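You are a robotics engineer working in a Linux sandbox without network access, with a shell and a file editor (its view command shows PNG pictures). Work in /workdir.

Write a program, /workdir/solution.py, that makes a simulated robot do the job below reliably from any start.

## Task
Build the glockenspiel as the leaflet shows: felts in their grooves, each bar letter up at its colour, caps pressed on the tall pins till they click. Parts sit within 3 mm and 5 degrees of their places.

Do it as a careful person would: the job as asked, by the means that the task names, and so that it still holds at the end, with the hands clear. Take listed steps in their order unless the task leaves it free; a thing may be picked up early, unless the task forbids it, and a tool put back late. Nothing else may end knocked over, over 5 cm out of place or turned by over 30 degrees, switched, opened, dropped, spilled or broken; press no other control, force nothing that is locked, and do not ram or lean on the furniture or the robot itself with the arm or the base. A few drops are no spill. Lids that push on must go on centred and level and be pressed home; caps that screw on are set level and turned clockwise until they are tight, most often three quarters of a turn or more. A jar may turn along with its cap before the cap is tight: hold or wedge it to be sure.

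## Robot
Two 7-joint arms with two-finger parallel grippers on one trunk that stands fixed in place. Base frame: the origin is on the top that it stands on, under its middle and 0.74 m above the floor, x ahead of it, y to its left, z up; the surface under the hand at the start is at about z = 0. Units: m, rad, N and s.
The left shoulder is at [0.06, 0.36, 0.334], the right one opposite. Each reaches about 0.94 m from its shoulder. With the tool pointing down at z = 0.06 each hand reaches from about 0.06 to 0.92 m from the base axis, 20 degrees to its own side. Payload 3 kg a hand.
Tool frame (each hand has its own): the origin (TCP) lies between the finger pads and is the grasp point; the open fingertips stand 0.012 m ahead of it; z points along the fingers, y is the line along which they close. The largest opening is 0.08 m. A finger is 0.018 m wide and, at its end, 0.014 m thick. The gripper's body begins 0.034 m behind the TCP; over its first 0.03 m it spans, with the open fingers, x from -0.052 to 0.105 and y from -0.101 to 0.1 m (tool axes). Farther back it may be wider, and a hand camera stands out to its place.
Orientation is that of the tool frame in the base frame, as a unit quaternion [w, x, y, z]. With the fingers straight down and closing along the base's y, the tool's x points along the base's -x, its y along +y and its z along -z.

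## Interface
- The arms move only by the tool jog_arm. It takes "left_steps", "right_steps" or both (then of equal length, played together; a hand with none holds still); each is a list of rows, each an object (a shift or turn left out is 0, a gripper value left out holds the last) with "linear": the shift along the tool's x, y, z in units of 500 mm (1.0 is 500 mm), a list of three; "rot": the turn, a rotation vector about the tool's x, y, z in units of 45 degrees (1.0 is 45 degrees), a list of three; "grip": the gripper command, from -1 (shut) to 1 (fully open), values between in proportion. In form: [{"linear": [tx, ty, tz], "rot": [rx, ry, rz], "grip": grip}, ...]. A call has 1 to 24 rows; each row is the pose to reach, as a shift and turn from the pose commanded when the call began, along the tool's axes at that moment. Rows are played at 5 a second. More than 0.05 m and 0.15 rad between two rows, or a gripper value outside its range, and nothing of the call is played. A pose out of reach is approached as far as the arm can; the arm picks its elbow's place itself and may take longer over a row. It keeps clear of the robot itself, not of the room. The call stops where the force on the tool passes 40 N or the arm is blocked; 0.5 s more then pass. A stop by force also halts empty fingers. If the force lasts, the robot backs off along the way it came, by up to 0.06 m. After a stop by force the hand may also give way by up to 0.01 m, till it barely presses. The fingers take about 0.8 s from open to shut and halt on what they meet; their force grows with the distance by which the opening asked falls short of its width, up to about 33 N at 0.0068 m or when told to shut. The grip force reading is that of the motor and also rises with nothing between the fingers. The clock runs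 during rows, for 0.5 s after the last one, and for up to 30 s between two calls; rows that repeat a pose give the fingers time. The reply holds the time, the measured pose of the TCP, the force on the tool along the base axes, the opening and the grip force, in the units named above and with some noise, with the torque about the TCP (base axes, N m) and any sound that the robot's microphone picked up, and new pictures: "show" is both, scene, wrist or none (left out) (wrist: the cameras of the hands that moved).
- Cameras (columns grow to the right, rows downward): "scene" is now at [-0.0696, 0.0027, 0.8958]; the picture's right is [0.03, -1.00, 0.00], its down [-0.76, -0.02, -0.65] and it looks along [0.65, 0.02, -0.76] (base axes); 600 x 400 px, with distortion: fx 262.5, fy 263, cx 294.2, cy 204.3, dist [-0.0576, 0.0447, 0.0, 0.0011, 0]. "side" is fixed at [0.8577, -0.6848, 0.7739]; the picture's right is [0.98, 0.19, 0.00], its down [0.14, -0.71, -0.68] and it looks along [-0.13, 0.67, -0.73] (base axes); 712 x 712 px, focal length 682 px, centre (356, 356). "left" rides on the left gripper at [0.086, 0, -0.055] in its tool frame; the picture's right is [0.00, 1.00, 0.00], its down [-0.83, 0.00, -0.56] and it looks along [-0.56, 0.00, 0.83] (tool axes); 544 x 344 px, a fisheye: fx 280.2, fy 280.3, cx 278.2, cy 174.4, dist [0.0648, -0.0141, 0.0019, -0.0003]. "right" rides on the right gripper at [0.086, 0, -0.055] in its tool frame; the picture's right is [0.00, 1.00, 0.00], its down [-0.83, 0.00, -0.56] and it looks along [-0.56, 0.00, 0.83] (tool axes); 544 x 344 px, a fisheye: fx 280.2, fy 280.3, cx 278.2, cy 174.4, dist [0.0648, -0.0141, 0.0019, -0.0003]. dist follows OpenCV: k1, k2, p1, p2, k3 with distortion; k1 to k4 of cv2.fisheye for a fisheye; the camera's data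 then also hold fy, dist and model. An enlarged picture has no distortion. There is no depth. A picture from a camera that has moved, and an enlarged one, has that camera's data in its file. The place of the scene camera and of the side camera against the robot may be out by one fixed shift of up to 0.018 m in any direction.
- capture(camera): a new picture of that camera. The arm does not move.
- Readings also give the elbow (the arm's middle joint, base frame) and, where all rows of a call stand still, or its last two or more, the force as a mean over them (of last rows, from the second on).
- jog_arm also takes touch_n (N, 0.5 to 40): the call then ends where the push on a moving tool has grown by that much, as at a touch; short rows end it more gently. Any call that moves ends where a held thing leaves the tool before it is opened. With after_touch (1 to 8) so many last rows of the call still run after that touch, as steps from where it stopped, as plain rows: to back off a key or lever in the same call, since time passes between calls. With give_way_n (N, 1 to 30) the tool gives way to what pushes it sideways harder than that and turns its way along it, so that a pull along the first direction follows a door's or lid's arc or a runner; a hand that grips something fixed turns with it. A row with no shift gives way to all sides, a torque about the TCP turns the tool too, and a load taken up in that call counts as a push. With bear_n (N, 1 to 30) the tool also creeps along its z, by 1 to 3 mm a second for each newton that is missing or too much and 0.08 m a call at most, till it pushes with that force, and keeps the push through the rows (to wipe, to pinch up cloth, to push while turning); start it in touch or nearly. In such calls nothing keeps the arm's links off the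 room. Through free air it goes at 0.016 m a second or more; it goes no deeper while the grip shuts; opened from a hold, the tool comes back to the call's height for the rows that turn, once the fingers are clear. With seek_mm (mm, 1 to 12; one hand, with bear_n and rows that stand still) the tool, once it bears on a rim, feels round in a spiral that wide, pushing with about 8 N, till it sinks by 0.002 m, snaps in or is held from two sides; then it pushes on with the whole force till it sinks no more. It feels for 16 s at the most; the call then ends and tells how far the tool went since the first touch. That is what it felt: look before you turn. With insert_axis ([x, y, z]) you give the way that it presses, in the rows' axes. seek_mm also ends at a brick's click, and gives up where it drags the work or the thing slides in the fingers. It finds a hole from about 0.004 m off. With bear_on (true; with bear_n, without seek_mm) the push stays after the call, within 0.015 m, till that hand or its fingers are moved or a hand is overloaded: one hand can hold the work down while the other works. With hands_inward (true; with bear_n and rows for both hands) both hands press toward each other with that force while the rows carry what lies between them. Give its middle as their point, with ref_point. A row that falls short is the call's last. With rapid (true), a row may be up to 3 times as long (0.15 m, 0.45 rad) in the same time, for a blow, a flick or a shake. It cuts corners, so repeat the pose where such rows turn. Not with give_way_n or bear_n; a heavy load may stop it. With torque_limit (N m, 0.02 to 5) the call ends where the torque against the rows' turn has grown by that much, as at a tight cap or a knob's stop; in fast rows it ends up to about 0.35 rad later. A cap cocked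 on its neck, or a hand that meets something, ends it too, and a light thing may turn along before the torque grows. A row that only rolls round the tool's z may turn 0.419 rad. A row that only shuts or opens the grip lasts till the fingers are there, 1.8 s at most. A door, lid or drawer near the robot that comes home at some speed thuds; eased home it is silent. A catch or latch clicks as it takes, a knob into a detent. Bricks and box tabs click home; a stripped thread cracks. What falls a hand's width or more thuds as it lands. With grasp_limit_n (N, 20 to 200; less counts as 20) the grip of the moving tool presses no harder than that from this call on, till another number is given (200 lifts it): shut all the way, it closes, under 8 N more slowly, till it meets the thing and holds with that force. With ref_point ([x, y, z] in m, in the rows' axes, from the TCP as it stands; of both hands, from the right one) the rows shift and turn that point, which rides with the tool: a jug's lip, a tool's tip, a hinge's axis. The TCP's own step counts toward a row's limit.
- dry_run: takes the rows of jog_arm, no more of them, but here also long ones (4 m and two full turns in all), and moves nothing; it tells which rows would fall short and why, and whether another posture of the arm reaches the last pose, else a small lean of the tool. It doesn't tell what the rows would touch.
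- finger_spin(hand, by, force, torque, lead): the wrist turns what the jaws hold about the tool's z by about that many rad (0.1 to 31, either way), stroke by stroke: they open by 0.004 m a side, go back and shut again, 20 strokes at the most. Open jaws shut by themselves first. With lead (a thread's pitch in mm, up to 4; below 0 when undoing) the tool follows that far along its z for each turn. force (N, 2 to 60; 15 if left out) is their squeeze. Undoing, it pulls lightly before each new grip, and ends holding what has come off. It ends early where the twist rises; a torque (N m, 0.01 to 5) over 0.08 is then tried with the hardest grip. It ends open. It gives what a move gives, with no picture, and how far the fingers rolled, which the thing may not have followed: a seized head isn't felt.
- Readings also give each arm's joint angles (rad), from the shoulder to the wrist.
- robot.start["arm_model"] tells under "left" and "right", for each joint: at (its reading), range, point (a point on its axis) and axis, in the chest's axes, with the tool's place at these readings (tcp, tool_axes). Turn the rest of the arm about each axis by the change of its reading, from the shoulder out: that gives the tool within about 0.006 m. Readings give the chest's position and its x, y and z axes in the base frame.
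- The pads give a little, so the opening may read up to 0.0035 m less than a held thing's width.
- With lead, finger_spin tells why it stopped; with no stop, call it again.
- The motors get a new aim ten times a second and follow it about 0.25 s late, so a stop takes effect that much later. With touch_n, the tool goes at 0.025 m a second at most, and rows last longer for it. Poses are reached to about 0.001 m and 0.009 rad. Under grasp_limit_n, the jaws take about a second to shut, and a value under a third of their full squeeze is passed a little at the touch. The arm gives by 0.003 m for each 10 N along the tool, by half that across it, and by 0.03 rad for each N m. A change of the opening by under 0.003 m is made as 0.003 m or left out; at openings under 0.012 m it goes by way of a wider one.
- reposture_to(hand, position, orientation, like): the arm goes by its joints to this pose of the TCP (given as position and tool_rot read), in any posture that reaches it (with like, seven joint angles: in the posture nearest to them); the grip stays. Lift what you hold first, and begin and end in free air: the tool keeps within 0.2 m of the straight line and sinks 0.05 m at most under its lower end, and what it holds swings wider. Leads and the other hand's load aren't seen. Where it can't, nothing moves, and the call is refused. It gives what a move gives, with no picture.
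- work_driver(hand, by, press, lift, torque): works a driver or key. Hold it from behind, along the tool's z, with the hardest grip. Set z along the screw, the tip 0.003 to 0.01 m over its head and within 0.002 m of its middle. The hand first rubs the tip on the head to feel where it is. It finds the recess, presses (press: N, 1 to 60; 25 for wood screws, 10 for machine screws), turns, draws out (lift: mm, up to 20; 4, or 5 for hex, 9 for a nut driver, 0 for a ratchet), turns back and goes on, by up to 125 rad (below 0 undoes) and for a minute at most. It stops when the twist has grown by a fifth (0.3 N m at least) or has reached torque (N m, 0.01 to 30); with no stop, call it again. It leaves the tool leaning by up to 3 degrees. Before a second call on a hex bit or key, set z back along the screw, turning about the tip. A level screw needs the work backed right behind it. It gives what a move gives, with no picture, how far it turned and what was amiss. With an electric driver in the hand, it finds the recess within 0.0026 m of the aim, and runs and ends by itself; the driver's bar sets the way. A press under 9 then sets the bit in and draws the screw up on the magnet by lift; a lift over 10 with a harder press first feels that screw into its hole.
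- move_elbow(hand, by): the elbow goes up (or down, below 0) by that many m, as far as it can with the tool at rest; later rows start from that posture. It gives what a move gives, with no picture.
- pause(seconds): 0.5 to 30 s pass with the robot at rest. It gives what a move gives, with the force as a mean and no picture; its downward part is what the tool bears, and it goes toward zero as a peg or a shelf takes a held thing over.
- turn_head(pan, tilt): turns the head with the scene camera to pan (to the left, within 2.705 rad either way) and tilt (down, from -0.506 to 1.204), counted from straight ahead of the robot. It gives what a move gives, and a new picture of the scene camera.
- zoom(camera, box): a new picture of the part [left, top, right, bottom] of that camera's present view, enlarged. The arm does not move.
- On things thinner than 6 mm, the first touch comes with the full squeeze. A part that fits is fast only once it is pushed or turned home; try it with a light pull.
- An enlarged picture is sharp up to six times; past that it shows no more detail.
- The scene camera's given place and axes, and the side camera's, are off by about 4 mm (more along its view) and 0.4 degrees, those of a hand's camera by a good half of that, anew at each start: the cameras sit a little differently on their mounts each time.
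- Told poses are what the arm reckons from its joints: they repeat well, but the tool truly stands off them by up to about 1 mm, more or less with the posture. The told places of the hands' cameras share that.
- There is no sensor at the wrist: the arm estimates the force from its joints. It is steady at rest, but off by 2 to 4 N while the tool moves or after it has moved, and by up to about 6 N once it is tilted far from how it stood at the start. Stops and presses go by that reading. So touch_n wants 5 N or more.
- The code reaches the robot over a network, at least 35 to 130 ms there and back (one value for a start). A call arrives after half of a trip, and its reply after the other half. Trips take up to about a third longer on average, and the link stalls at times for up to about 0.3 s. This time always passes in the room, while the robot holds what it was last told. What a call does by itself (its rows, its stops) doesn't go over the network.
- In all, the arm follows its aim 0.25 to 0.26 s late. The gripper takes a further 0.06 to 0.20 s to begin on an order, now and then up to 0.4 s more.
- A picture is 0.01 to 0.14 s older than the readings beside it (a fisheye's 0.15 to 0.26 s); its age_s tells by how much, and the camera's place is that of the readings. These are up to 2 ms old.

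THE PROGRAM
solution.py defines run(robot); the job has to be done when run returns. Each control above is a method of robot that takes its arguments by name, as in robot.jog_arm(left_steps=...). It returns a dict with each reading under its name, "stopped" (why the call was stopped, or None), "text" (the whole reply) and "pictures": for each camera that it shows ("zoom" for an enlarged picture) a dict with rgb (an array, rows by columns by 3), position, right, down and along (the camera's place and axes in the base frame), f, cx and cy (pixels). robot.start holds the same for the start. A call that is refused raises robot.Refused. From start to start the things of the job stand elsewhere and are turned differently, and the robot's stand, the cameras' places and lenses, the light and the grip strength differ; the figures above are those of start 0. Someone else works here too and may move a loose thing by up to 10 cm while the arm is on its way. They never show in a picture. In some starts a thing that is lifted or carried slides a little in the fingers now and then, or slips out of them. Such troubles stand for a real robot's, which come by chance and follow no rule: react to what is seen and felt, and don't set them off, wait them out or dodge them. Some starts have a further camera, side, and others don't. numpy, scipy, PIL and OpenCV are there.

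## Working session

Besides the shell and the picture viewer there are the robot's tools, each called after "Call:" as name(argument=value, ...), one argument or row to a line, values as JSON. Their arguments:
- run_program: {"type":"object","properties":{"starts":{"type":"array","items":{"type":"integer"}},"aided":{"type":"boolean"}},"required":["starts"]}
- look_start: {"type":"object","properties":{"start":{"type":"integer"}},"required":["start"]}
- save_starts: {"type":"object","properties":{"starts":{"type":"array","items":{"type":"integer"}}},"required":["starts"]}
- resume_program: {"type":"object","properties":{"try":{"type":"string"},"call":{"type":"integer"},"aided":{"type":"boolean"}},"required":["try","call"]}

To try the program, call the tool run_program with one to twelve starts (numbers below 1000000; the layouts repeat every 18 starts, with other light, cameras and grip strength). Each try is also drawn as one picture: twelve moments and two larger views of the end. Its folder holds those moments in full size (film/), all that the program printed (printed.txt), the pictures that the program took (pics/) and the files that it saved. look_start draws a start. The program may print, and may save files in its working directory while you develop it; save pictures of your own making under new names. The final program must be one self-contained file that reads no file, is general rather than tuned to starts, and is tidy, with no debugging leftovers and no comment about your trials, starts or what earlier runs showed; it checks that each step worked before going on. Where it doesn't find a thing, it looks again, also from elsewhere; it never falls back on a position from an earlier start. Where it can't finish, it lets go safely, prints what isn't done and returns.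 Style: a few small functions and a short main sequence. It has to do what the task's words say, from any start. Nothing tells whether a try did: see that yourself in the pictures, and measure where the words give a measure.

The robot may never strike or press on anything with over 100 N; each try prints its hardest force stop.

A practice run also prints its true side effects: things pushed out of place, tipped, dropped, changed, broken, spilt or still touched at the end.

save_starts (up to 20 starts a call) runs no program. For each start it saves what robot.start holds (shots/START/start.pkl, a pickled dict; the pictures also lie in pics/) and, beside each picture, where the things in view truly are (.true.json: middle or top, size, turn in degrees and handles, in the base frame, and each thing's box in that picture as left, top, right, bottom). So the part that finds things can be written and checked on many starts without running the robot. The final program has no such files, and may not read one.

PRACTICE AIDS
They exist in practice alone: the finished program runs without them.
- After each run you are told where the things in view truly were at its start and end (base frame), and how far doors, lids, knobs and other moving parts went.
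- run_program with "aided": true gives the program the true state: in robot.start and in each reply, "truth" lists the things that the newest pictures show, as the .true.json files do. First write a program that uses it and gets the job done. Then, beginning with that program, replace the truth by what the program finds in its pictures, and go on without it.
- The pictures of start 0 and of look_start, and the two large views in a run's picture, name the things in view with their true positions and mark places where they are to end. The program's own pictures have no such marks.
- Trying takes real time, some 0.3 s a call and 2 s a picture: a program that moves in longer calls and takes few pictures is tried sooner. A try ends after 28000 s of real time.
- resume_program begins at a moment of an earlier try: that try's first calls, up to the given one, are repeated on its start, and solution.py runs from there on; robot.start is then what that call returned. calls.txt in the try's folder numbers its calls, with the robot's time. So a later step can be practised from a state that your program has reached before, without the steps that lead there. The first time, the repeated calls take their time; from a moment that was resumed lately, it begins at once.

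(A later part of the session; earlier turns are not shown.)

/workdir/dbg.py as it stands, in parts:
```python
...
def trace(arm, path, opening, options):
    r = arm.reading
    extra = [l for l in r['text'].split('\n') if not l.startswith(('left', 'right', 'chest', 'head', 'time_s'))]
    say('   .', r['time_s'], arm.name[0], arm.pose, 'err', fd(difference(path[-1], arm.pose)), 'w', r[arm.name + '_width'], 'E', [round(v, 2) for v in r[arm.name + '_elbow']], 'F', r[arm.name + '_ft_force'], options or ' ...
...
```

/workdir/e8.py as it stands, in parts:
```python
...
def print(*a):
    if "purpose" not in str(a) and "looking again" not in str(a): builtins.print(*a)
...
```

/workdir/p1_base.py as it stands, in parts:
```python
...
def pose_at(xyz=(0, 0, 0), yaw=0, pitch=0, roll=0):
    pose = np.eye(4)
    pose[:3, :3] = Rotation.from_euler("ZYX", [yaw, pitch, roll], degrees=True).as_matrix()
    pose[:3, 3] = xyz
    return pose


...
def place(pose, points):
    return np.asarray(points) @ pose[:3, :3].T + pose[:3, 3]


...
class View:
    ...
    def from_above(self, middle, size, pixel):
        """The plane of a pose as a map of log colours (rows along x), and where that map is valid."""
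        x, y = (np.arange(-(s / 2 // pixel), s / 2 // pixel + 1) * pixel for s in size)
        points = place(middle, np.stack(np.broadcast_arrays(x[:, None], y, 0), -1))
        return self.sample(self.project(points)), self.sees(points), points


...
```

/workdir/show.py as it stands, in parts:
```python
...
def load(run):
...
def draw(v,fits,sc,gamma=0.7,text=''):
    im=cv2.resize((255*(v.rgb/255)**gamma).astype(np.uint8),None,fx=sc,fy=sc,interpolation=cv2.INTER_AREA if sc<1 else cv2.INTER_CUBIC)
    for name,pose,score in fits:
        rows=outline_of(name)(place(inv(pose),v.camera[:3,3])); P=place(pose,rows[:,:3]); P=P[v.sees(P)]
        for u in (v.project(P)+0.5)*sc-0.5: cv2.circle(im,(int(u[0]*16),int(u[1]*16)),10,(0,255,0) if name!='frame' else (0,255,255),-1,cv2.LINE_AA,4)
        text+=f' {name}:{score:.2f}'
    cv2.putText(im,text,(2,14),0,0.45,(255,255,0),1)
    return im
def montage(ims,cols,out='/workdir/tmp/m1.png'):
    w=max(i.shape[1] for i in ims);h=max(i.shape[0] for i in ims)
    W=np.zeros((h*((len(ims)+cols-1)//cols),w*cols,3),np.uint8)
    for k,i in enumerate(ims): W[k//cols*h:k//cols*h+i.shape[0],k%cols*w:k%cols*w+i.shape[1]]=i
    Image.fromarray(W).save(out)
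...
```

```bash
cd /workdir && cat e8.py; cat show.py; cat ed.py; cat dbg.py; cat build.py; cat tr.py; ls
```

```text
# ---- practice only: lets go of each cap once on its way to the pin, to exercise the recovery
import random, builtins
def print(*a):
    if "purpose" not in str(a) and "looking again" not in str(a): builtins.print(*a)
def inject(part, rng):
    normal = part.press
    def dropping(holder, held):
        part.press = normal
        holder.heard_click = False
        goal = holder.frame @ part.seat
        z = holder.frame[2, 3] + TRAVEL_HEIGHT
        a, b = holder.coordinates(holder.pose), holder.coordinates(goal)
        u = min(1.0, rng.uniform(0.15, 1.05))
        c = a + u * (b - a); c[2] = z; a[2] = z
        P = lambda c: pose_at(c[:3], c[3])
        holder.go(P(a), step=0.025)
        holder.go(P(c))
        say('DROP', u, inv(holder.frame) @ holder.pose)
        holder.load = 0
        d = c + (b - a) * min(0.1, 1 - u); d[2] = z
        holder.go(P(d), opening=0.04, rest=2)
        raise Missed('dropped on purpose')
    part.press = dropping

def run(robot):
    left, right = Arm(robot, "left"), Arm(robot, "right")
    left.other, right.other, left.fitted = right, left, right.fitted
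    rng = random.Random(str(robot.start['left_position']) + 'c')
    steps = [(right, Felt(side)) for side in (-1, 1)]
    steps += [(right if note < 4 else left, Bar(note)) for note in range(8)]
    steps += [(right if note < 4 else left, Cap(note)) for note in reversed(range(8))]
    find_frame(left); find_frame(right)
    for arm, part in steps:
        if isinstance(part, Cap): inject(part, rng)
        try:
            install(arm, part)
        except Stuck as trouble:
            print('FAILED', trouble)
            break
    left.park(); right.park()
# usage: show.py run cols scale n1 n2 ... (n with suffix r = raw, no overlay)
import sys,glob,pickle,os
from PIL import Image
exec(open('/workdir/p1_base.py').read()+open('/workdir/dbg.py').read()+open('/workdir/p2_find.py').read())
def load(run):
    r,_,st=str(run).partition('_')
    d=sorted(glob.glob(f'/workdir/runs/{int(r):03d}_*'+(f'start{st}' if st else '')))[0]
    L=pickle.load(open(d+'/log.pkl','rb'))
    fs=sorted((f for f in glob.glob(d+'/pics/*.png') if not os.path.basename(f).startswith('000_')),key=lambda f:int(os.path.basename(f).split('_')[0]))
    assert len(fs)==len(L),(len(fs),len(L))
    def view(n):
        l=L[n]; pic=dict(l['pic'],rgb=np.array(Image.open(fs[n]).convert('RGB')))
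        v=View(pic,l['mount'],l['opening'],l['frame']); v.rgb=pic['rgb']; v.info=l; v.number=10**6
        return v
    return L,view
def outline_of(name):
    return {'frame':frame_outline,'felt':felt_outline,'ffelt':fallen_felt_outline,'cap':cap_outline}.get(name) or bar_outline(int(name[-1]),name[0]=='f')
def draw(v,fits,sc,gamma=0.7,text=''):
    im=cv2.resize((255*(v.rgb/255)**gamma).astype(np.uint8),None,fx=sc,fy=sc,interpolation=cv2.INTER_AREA if sc<1 else cv2.INTER_CUBIC)
    for name,pose,score in fits:
        rows=outline_of(name)(place(inv(pose),v.camera[:3,3])); P=place(pose,rows[:,:3]); P=P[v.sees(P)]
        for u in (v.project(P)+0.5)*sc-0.5: cv2.circle(im,(int(u[0]*16),int(u[1]*16)),10,(0,255,0) if name!='frame' else (0,255,255),-1,cv2.LINE_AA,4)
        text+=f' {name}:{score:.2f}'
    cv2.putText(im,text,(2,14),0,0.45,(255,255,0),1)
    return im
def montage(ims,cols,out='/workdir/tmp/m1.png'):
    w=max(i.shape[1] for i in ims);h=max(i.shape[0] for i in ims)
    W=np.zeros((h*((len(ims)+cols-1)//cols),w*cols,3),np.uint8)
    for k,i in enumerate(ims): W[k//cols*h:k//cols*h+i.shape[0],k%cols*w:k%cols*w+i.shape[1]]=i
    Image.fromarray(W).save(out)
if __name__=='__main__':
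    L,view=load(sys.argv[1]); ims=[]
    for a in sys.argv[4:]:
        v=view(int(a.rstrip('r'))); ims.append(draw(v,[] if a.endswith('r') else v.info['fits'],float(sys.argv[3]),text=a))
    montage(ims,int(sys.argv[2]))

def sub(path, old, new, count=1):
    s=open(path).read()
    assert s.count(old)>=1, (path, old[:60])
    assert count!=1 or s.count(old)==1, (path, old[:60], s.count(old))
    open(path,'w').write(s.replace(old,new))
def between(path, a, b, new):
    s=open(path).read()
    i=s.index(a); j=s.index(b,i) if b else len(s)
    open(path,'w').write(s[:i]+new+s[j:])


# ---- debugging aids
LOG = []
NOTE = []
CALLS = [0]
def fmt(T):
    return f"({T[0,3]*1000:.1f} {T[1,3]*1000:.1f} {T[2,3]*1000:.1f} | {' '.join(f'{a:.2f}' for a in angles(T))})"
def fd(d):
    return '[' + ' '.join(f'{v*1000:.2f}' for v in d[:3]) + ' | ' + ' '.join(f'{np.degrees(v):.2f}' for v in d[3:]) + ']'
def say(*a):
    s = ' '.join(fmt(x) if isinstance(x, np.ndarray) and x.shape == (4, 4) else (f'{x:.4g}' if isinstance(x, float) else str(x)) for x in a)
    NOTE.append(s)
def trace(arm, path, opening, options):
    r = arm.reading
    extra = [l for l in r['text'].split('\n') if not l.startswith(('left', 'right', 'chest', 'head', 'time_s'))]
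    say('   .', r['time_s'], arm.name[0], arm.pose, 'err', fd(difference(path[-1], arm.pose)), 'w', r[arm.name + '_width'], 'E', [round(v, 2) for v in r[arm.name + '_elbow']], 'F', r[arm.name + '_ft_force'], options or '', '!! ' + ' / '.join(extra) if extra else '')
def keep(arm, view, picture):
    view.number = len(LOG)
    LOG.append(dict(arm=arm.name, pic={k: v for k, v in picture.items() if k != 'rgb'}, mount=arm.mount.copy(), opening=arm.opening, frame=arm.frame, time=arm.reading['time_s'], fits=[]))
    say('   view', view.number, arm.name)
def mark(views, name, pose, score):
    for v in views:
        if hasattr(v, 'number') and v.number < len(LOG): LOG[v.number]['fits'].append((name, pose, score))
    say(' fit', name, [getattr(v, 'number', -1) for v in views], pose, f'{score:.2f}')
def dump():
    pickle.dump(LOG, open('log.pkl', 'wb'))
    open('trace.txt', 'w').write('\n'.join(NOTE) + '\n')
import sys,re
final=len(sys.argv)>1 and sys.argv[1]=='final'
last=sys.argv[1] if len(sys.argv)>1 and not final else None
parts=['p1_base.py']+([] if final else ['dbg.py'])+['p2_find.py','p3_job.py']+([last] if last else [])
import os
s=''.join(open(p).read() for p in parts if os.path.exists(p))
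if final:
    s=''.join(l for l in s.splitlines(True) if not l.rstrip().endswith('#D'))
else:
    s+='''

_run = run
def run(robot):
    try:
        _run(robot)
    finally:
        dump()
'''
open('solution.py','w').write(s); compile(s,'solution.py','exec'); print(len(s.splitlines()),'lines')
# usage: tr.py RUN_START [part substring] : trace without plain moves and wide-view candidates
import sys,glob,re
r,_,st=sys.argv[1].partition('_')
t=open(glob.glob(f'runs/{int(r):03d}_start{st}/trace.txt')[0]).read().split('===== ')
prev=''
moves='-m' in sys.argv
want=[a for a in sys.argv[2:] if a!='-m']
for sec in t:
    if want and not any(sec.split('\n')[0].endswith(w) for w in want): continue
    for l in sec.split('\n'):
        if l.startswith('   view') or l.startswith('  match') or re.match(r' fit cap \[\d+\].*0.00 0.00 0.00\)',l) or re.match(r' fit bar\d \[\d+\].* 0\.[0-2]\d$',l): continue
        if l.startswith('  plan') and prev.startswith('  plan') or l.startswith(('  off seat','  scores')) and not moves: continue
        prev=l
        if l.startswith('   .'):
            l=re.sub(r'( / )?(hardest press of base|stops so far)[^/]*','',l); l=re.sub(r'!! *$','',l)
            if '!!' not in l and not moves: continue
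            l=re.sub(r'; the commanded pose.*','',l); l=l.replace('the force on the tool changed by as much as was asked','TOUCH').replace(' (left hand)','').replace(' (right hand)','').replace('it sank and bears again, or is held from two sides','SANK').replace('the left tool went since the first touch','went').replace('the right tool went since the first touch','went')
            l=re.sub(r'err \[(\S+ \S+ \S+) \|[^\]]*\]',r'e[\1]',l)
        print(l[:260])
a1.py
a2.py
a3.py
a4.py
a5.py
build.py
dbg.py
e2.py
e3.py
e4.py
e5.py
e6.py
e7.py
e8.py
ed.py
explib.py
mkres.py
mont.py
off.py
old_p1_v2.py
old_p1_v3.py
old_p1_v4.py
old_p2_v2.py
old_p2_v3.py
old_p2_v4.py
old_p3_job_v1.py
old_p3_v2.py
old_p3_v3.py
old_p3_v4.py
p1_base.py
p2_find.py
p3_job.py
pics
runs
shots
show.py
solution.py
start0
sw.py
t1.py
t10.py
t11.py
t12.py
t13.py
t14.py
t15.py
t16.py
t17.py
t18.py
t19.py
t2.py
t20.py
t21.py
t22.py
t23.py
t24.py
t25.py
t26.py
t3.py
t4.py
t5.py
t6.py
t7.py
t8.py
t9.py
tmp
tr.py
vis.py
```

```bash
cd /workdir && python3 show.py 22_55 2 1.3 157r 158r 149r 150r && cp tmp/m1.png tmp/m2.png && python3 show.py 22_71 2 1.3 201r 202r 193r 194r
```

```text
(no output)
```

View /workdir/tmp/m2.png

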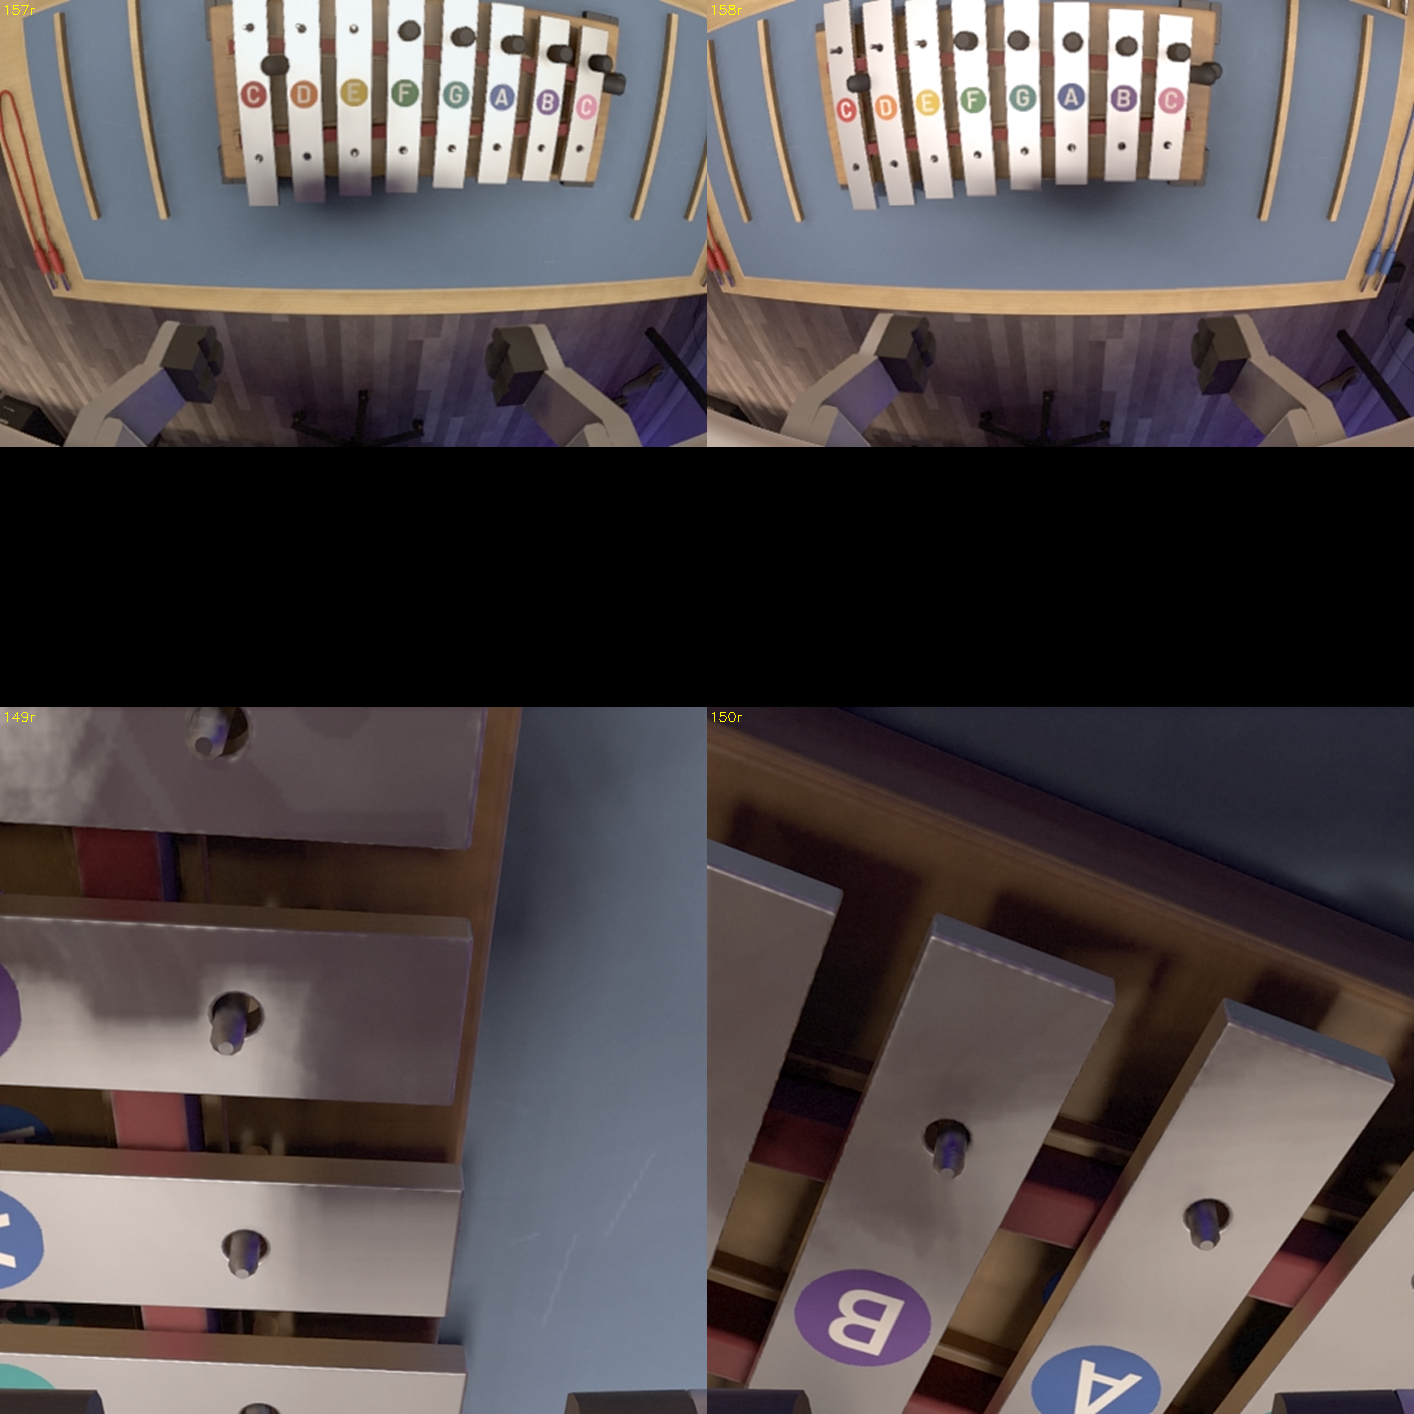

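View /workdir/tmp/m1.png

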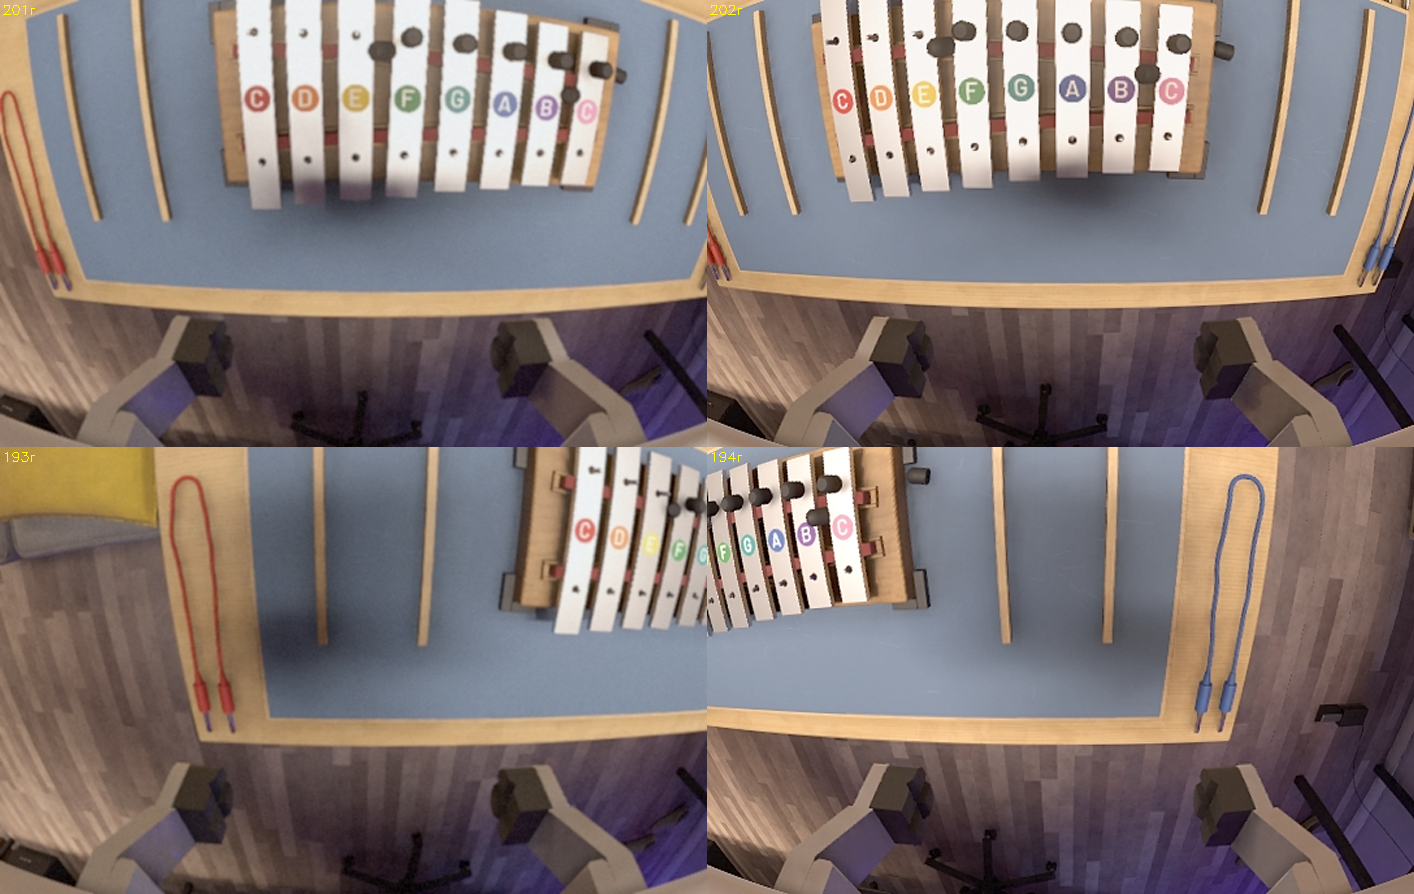

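```bash
cd /workdir && ls runs | tail -8; ls runs/022_start55; cat runs/022_start55/printed.txt | tail -30 | cut -c1-200
```

```text
021_start82
021_start83
022_start55
022_start60
022_start64
022_start65
022_start68
022_start71
calls.txt
film
film.png
log.pkl
pics
printed.txt
solution.py
trace.txt
FAILED the cap of E was not found
```

```bash
cd /workdir && cat > t30.py <<'E'
exec(open('show.py').read().split("if __name__")[0])
for st in (55,60,64,65,68,71):
    L,view=load(f'22_{st}')
    wide=[n for n,l in enumerate(L) if l['pic'].get('model')=='fisheye' and n>60]
    out=[]
    for n in wide:
        l=L[n]; p=place(inv(l['frame']),np.array(l['pic']['position']))
        if abs(p[1])<0.2: out.append(f"{n}{l['arm'][0]}({p[0]*1000:.0f},{p[1]*1000:.0f})")
    print(st,len(L),' '.join(out))
E
python3 t30.py
```

```text
55 219 63l(-67,150) 80l(-118,158) 101l(-118,125) 121r(-116,-86) 141r(-111,-188) 157r(-25,-50) 158l(-29,50) 205r(-28,-49) 212l(-29,50)
60 246 81l(-116,149) 101l(-116,123) 132l(-117,19) 184r(-26,-49) 185l(-28,50) 232r(-27,-51) 239l(-26,50)
64 278 74l(-50,159) 101l(-119,36) 123r(-117,-57) 141r(-113,-190) 152r(-117,-145) 169r(-27,-49) 170l(-29,50) 194r(-117,69) 201r(-26,-50) 202l(-26,51) 203r(-115,70) 216r(-27,-50) 217l(-27,50) 262r(-27,-50) 269l(-28,50)
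65 378 86l(-118,165) 98l(-116,145) 103l(-115,186) 143l(-118,14) 167r(-117,-61) 182l(-117,192) 189r(-25,-51) 190l(-25,52) 195l(-118,194) 233r(-25,-50) 234l(-28,50) 265l(-110,185) 272r(-25,-50) 273l(-28,50) 274l(-111,185) 304r(-116,-159) 311r(-29,-50) 312l(-27,50) 313r(-116,-156) 364r(-29,-50) 371l(-28,50)
68 328 100l(-119,59) 138r(-118,-81) 155r(-114,-171) 181r(-117,-125) 208r(-28,-51) 209l(-28,50) 228r(-25,-50) 229l(-26,51) 246r(-25,-50) 247l(-27,51) 263r(-25,-50) 264l(-27,49) 314r(-25,-50) 321l(-29,49)
71 273 66l(6,177) 79l(-112,104) 102l(-117,118) 106l(-117,183) 129l(-117,-6) 148l(-118,186) 155l(-117,185) 170r(-112,-184) 177r(-117,-99) 201r(-27,-48) 202l(-26,50) 259r(-26,-49) 266l(-29,49)
```

```bash
cd /workdir && cat > t30.py <<'E'
exec(open('show.py').read().split("if __name__")[0])
sets={55:[121,157,158],60:[132,184,185],64:[123,216,217,194],65:[143,167,311,312],68:[100,138,263,264],71:[129,177,201,202]}
ims=[]
for st,ns in sets.items():
    L,view=load(f'22_{st}')
    for n in ns[:4]:
        v=view(n); fr=v.frame
        log,seen,pts=v.from_above(fr@pose_at((0,0,0.025)),(0.2,0.38),0.001)
        im=(255*(np.clip(np.exp(log)-6,0,255)/255)**0.7).astype(np.uint8)*seen[...,None]
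        im=np.ascontiguousarray(im); cv2.putText(im,f'{st}#{n}',(2,14),0,0.45,(255,255,0),1); ims.append(im)
montage(ims,4)
E
python3 t30.py
```

```text
(no output)
```

View /workdir/tmp/m1.png

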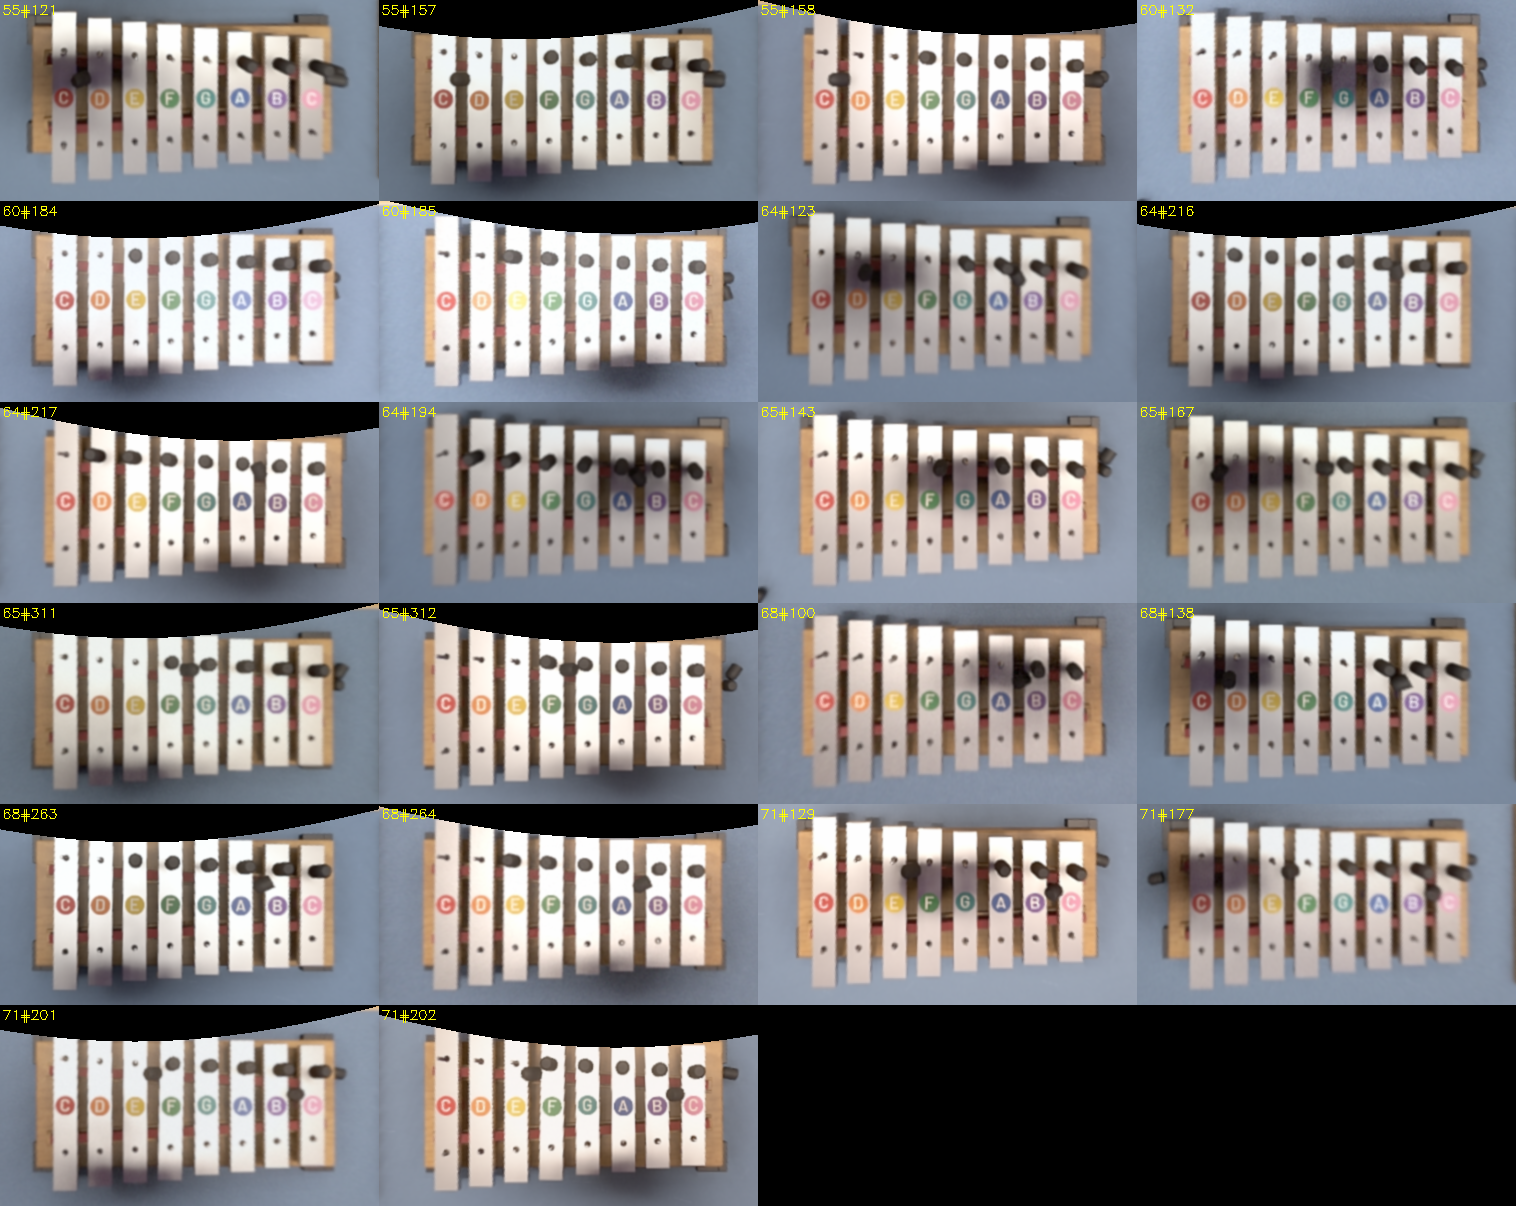

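```bash
cd /workdir && cat > t30.py <<'E'
exec(open('show.py').read().split("if __name__")[0])
sets={55:[157,158],60:[185],64:[216,217],65:[312],68:[263],71:[201]}
ims=[]
for st,ns in sets.items():
    L,view=load(f'22_{st}')
    for n in ns[:4]:
        v=view(n); fr=v.frame
        log,seen,pts=v.from_above(fr@pose_at((0,0,0.025)),(0.2,0.38),0.001)
        log=cv2.GaussianBlur(log,(0,0),1)
        im=(255*(np.clip(np.exp(log)-6,0,255)/255)**0.7).astype(np.uint8)*seen[...,None]
        im=np.ascontiguousarray(im); cv2.putText(im,f'{st}#{n}',(2,14),0,0.45,(255,255,0),1); ims.append(im)
        g=lambda a,lo,hi:np.dstack([np.uint8(np.clip((a-lo)/(hi-lo),0,1)*255)*seen]*3)
        rb=log[...,0]-log[...,2]
        ims.append(g(log.max(-1),3,5.6)); ims.append(g(rb,-0.1,0.6))
        ims.append(g(log.max(-1)+3*np.clip(rb-0.1,0,0.4),3,5.6))
montage(ims,4)
E
python3 t30.py
```

```text
(no output)
```

View /workdir/tmp/m1.png

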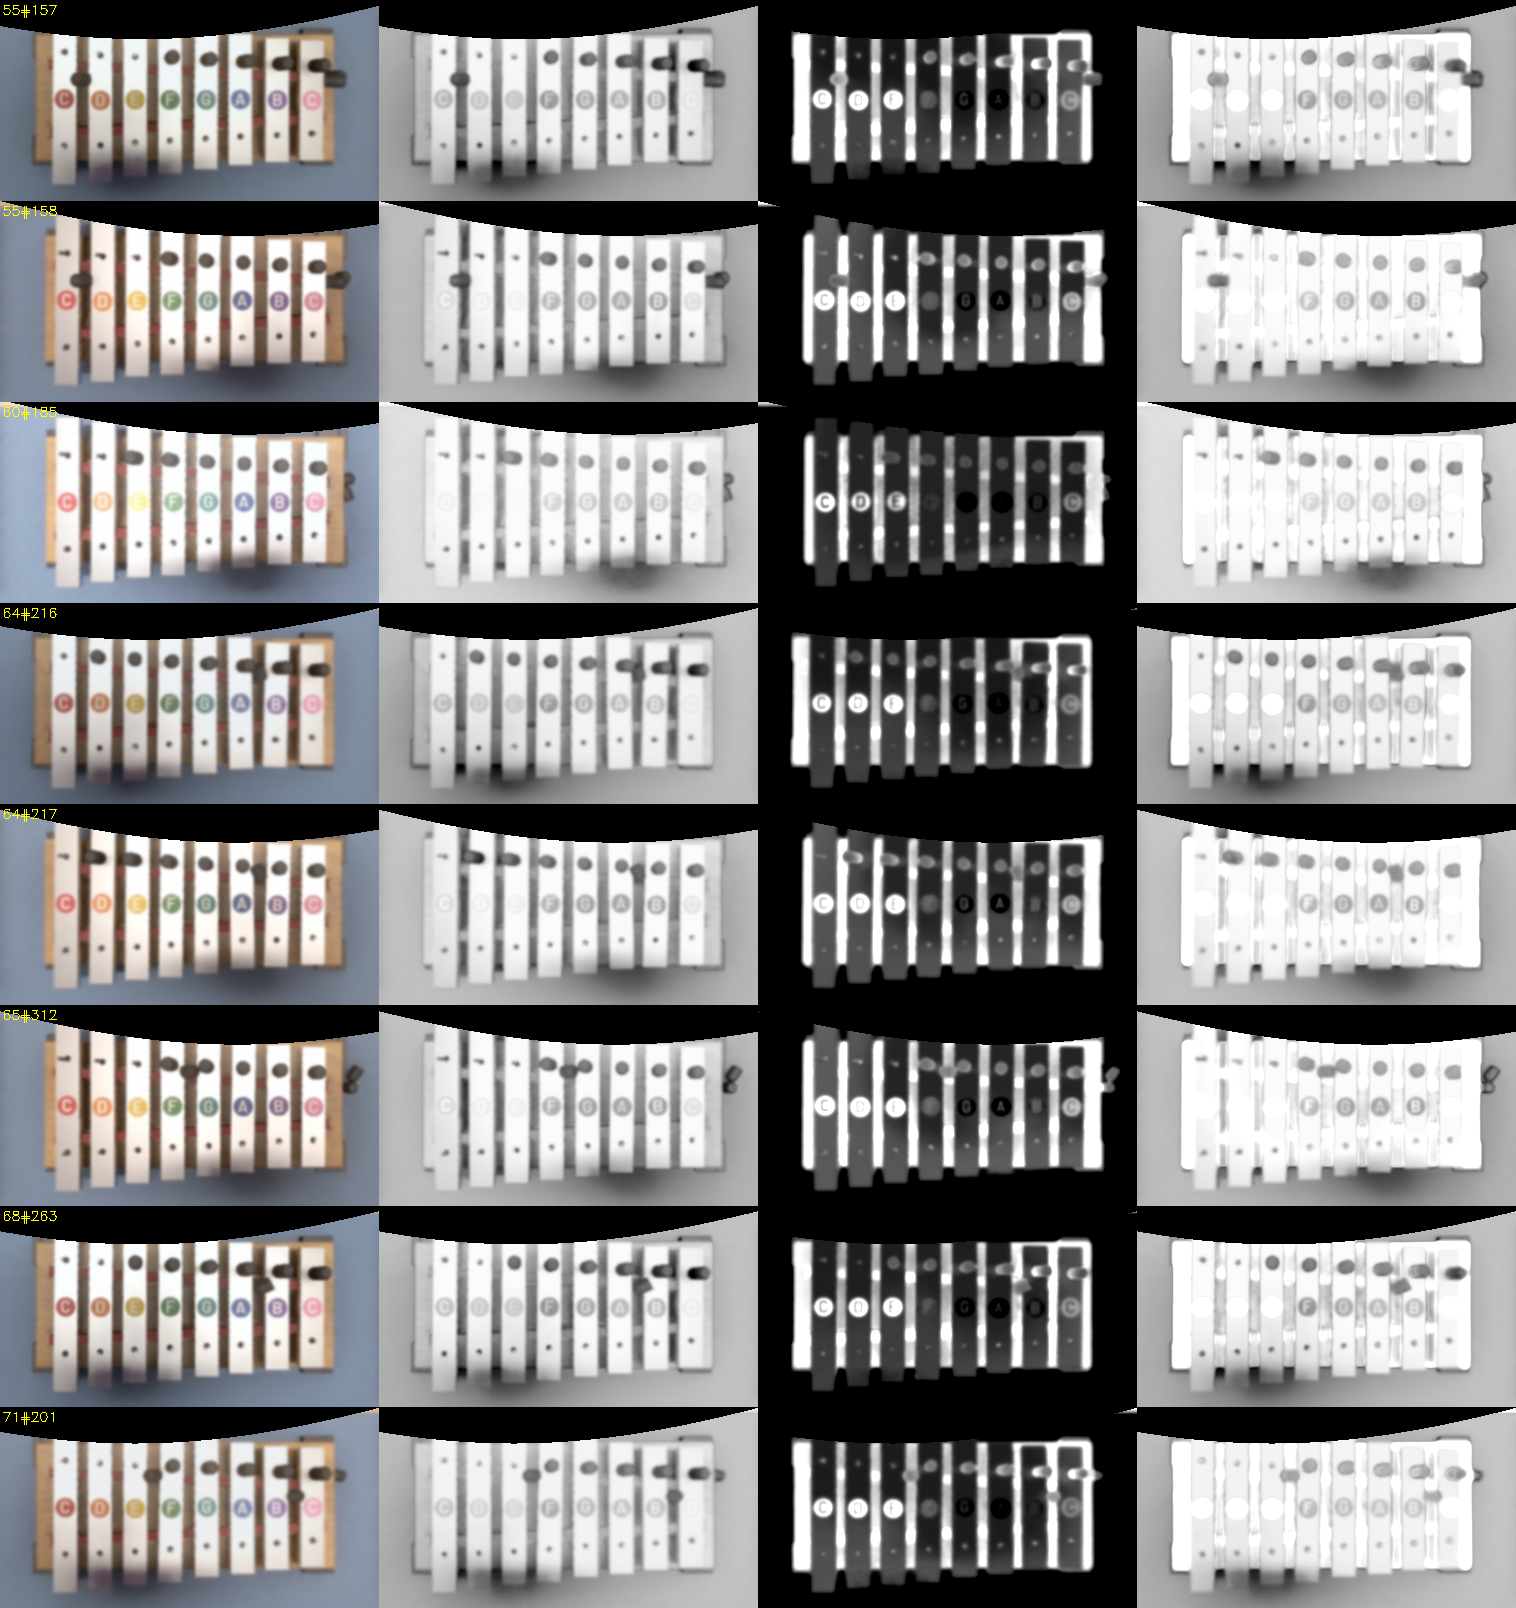

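```bash
cd /workdir && cat > t31.py <<'E'
exec(open('show.py').read().split("if __name__")[0])
import re
ims=[]
for st in (55,60,64,65,68,71):
    t=open(f'runs/022_start{st}/trace.txt').read()
    for m in re.finditer(r' fit cap \[(\d+), (\d+)\] (\(.*?\)) (\S+)\n  local \[(.*?)\]',t):
        x,y,z=map(float,m[5].split())
        if abs(x)<95 and abs(y)<195 and float(m[4])>0.44: print(st,m[1],m[3][m[3].index('|'):],m[4],(x,y,z))
E
python3 t31.py
```

```text
55 92 | 91.98 89.34 -1.98) 0.71 (3.5, 194.5, -19.1)
55 151 | 0.02 1.63 -178.73) 0.57 (-36.6, 89.9, 29.2)
55 192 | 1.24 88.81 179.04) 0.47 (72.2, -148.0, -19.5)
55 194 | -179.82 89.51 6.47) 0.45 (71.0, -139.1, -19.0)
55 208 | 0.00 1.66 -179.77) 0.53 (-38.6, 53.7, 29.0)
60 136 | 0.00 1.03 -179.87) 0.76 (-36.5, 0.3, 25.3)
60 178 | -1.05 88.93 -179.66) 0.48 (47.5, 38.8, 26.3)
60 191 | -0.01 1.76 179.38) 0.58 (-44.5, -53.4, 29.3)
60 196 | 0.01 1.35 -179.10) 0.57 (-36.2, 90.5, 29.3)
60 198 | 0.01 1.13 -178.88) 0.58 (-38.1, 54.7, 29.2)
60 212 | 0.31 87.39 179.09) 0.45 (47.5, 39.3, 26.3)
60 221 | 132.10 89.68 131.46) 0.48 (59.7, -67.6, 6.3)
64 148 | -0.00 0.66 -0.84) 0.72 (-29.2, -82.2, 27.4)
64 154 | 82.81 89.03 7.19) 0.75 (-33.6, -188.1, -19.6)
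64 178 | -0.00 0.28 179.60) 0.59 (-46.0, -90.6, 29.6)
64 192 | -139.29 85.59 -175.71) 0.60 (-25.2, 69.8, 25.1)
64 206 | -139.12 85.63 -175.88) 0.62 (-25.2, 69.7, 25.0)
64 208 | 0.00 0.76 -179.34) 0.51 (-37.8, 53.3, 29.2)
64 225 | -179.31 88.65 -1.42) 0.45 (53.4, -143.4, 7.7)
64 230 | 0.01 0.42 -179.02) 0.58 (-33.6, 125.7, 29.2)
65 99 | -0.00 -0.12 2.13) 0.53 (-17.9, 179.9, -17.4)
65 101 | 0.00 0.46 0.55) 0.69 (-18.1, 180.1, -17.8)
65 144 | 0.02 0.88 -177.67) 0.58 (-34.9, 126.4, 28.4)
65 178 | 0.01 0.57 1.27) 0.58 (-17.5, 180.2, -18.7)
65 180 | -40.72 88.66 -3.70) 0.70 (-33.7, 185.8, -20.2)
65 207 | 135.11 86.30 178.35) 0.61 (-29.6, -107.6, 25.0)
65 261 | 0.00 -0.52 -0.32) 0.58 (-17.1, 179.6, -18.9)
65 263 | -0.00 -0.46 0.89) 0.60 (-16.8, 179.1, -18.1)
65 293 | 0.02 1.16 -178.80) 0.57 (-35.4, 90.5, 29.6)
65 298 | 178.20 89.13 -178.20) 0.49 (-70.5, -111.7, -18.9)
65 300 | -89.82 89.54 179.82) 0.49 (-75.9, -149.7, -19.6)
65 302 | 90.19 89.81 -179.88) 0.57 (-76.4, -151.7, -18.7)
65 339 | 26.28 89.76 -157.89) 0.49 (46.7, -167.6, -18.9)
68 77 | -97.23 89.24 -0.12) 0.80 (17.8, 186.2, -19.3)
68 101 | 143.73 87.41 179.80) 0.50 (-23.7, 73.7, 24.1)
68 103 | 135.85 87.66 179.10) 0.56 (-23.4, 73.9, 24.3)
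68 105 | 153.64 88.71 -177.24) 0.52 (-24.1, 73.2, 24.1)
68 167 | 90.20 89.66 179.46) 0.62 (-17.6, -183.8, -19.3)
68 177 | -0.01 0.50 -1.46) 0.84 (-24.0, -97.3, 27.4)
68 183 | 96.68 89.14 -6.68) 0.54 (-14.9, -179.6, -19.7)
68 185 | -82.86 89.53 172.86) 0.71 (-15.3, -179.5, -19.2)
68 275 | -0.00 1.38 179.81) 0.56 (-43.8, -54.4, 29.6)
68 319 | 179.39 89.18 -1.86) 0.45 (50.5, -140.3, 7.8)
71 104 | -126.50 87.90 -19.29) 0.61 (-34.5, 178.3, -19.3)
71 144 | -131.63 88.51 -23.91) 0.64 (-32.5, 178.5, -19.4)
71 146 | 50.07 89.80 157.06) 0.80 (-32.5, 178.3, -19.4)
71 151 | -130.30 88.63 -24.34) 0.62 (-32.4, 178.6, -19.5)
71 153 | 69.67 89.70 175.70) 0.80 (-32.2, 178.3, -19.7)
71 179 | 92.95 89.29 172.16) 0.57 (-10.7, -182.6, -18.8)
71 181 | 105.90 89.79 -176.78) 0.65 (-10.7, -182.4, -19.3)
71 219 | 0.02 2.02 -179.05) 0.53 (-37.7, 54.6, 29.7)
71 236 | 179.36 89.98 -0.12) 0.46 (73.1, -146.5, -20.0)
71 238 | -92.70 89.64 -177.30) 0.50 (79.2, -141.5, -18.4)
71 242 | -179.84 89.10 0.68) 0.49 (65.6, -2.3, 24.8)
71 249 | 57.52 89.11 166.56) 0.46 (-10.4, 107.2, 25.1)
71 251 | 82.71 89.34 178.45) 0.50 (-11.0, 107.2, 25.2)
71 253 | 102.21 88.81 -177.42) 0.51 (-11.4, 107.2, 24.9)
71 262 | -0.00 0.85 179.97) 0.61 (-37.4, 54.4, 29.1)
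```

```bash
cd /workdir && cat > t32.py <<'E'
exec(open('show.py').read().split("if __name__")[0])
ims=[]
for st,ns in ((64,(192,193)),(65,(207,208)),(68,(101,102)),(71,(249,250)),(60,(136,137)),(64,(148,149))):
    L,view=load(f'22_{st}')
    for n in ns:
        v=view(n); ims.append(draw(v,v.info['fits'],0.65,text=f'{st}#{n}'))
montage(ims,4)
E
python3 t32.py
```

```text
(no output)
```

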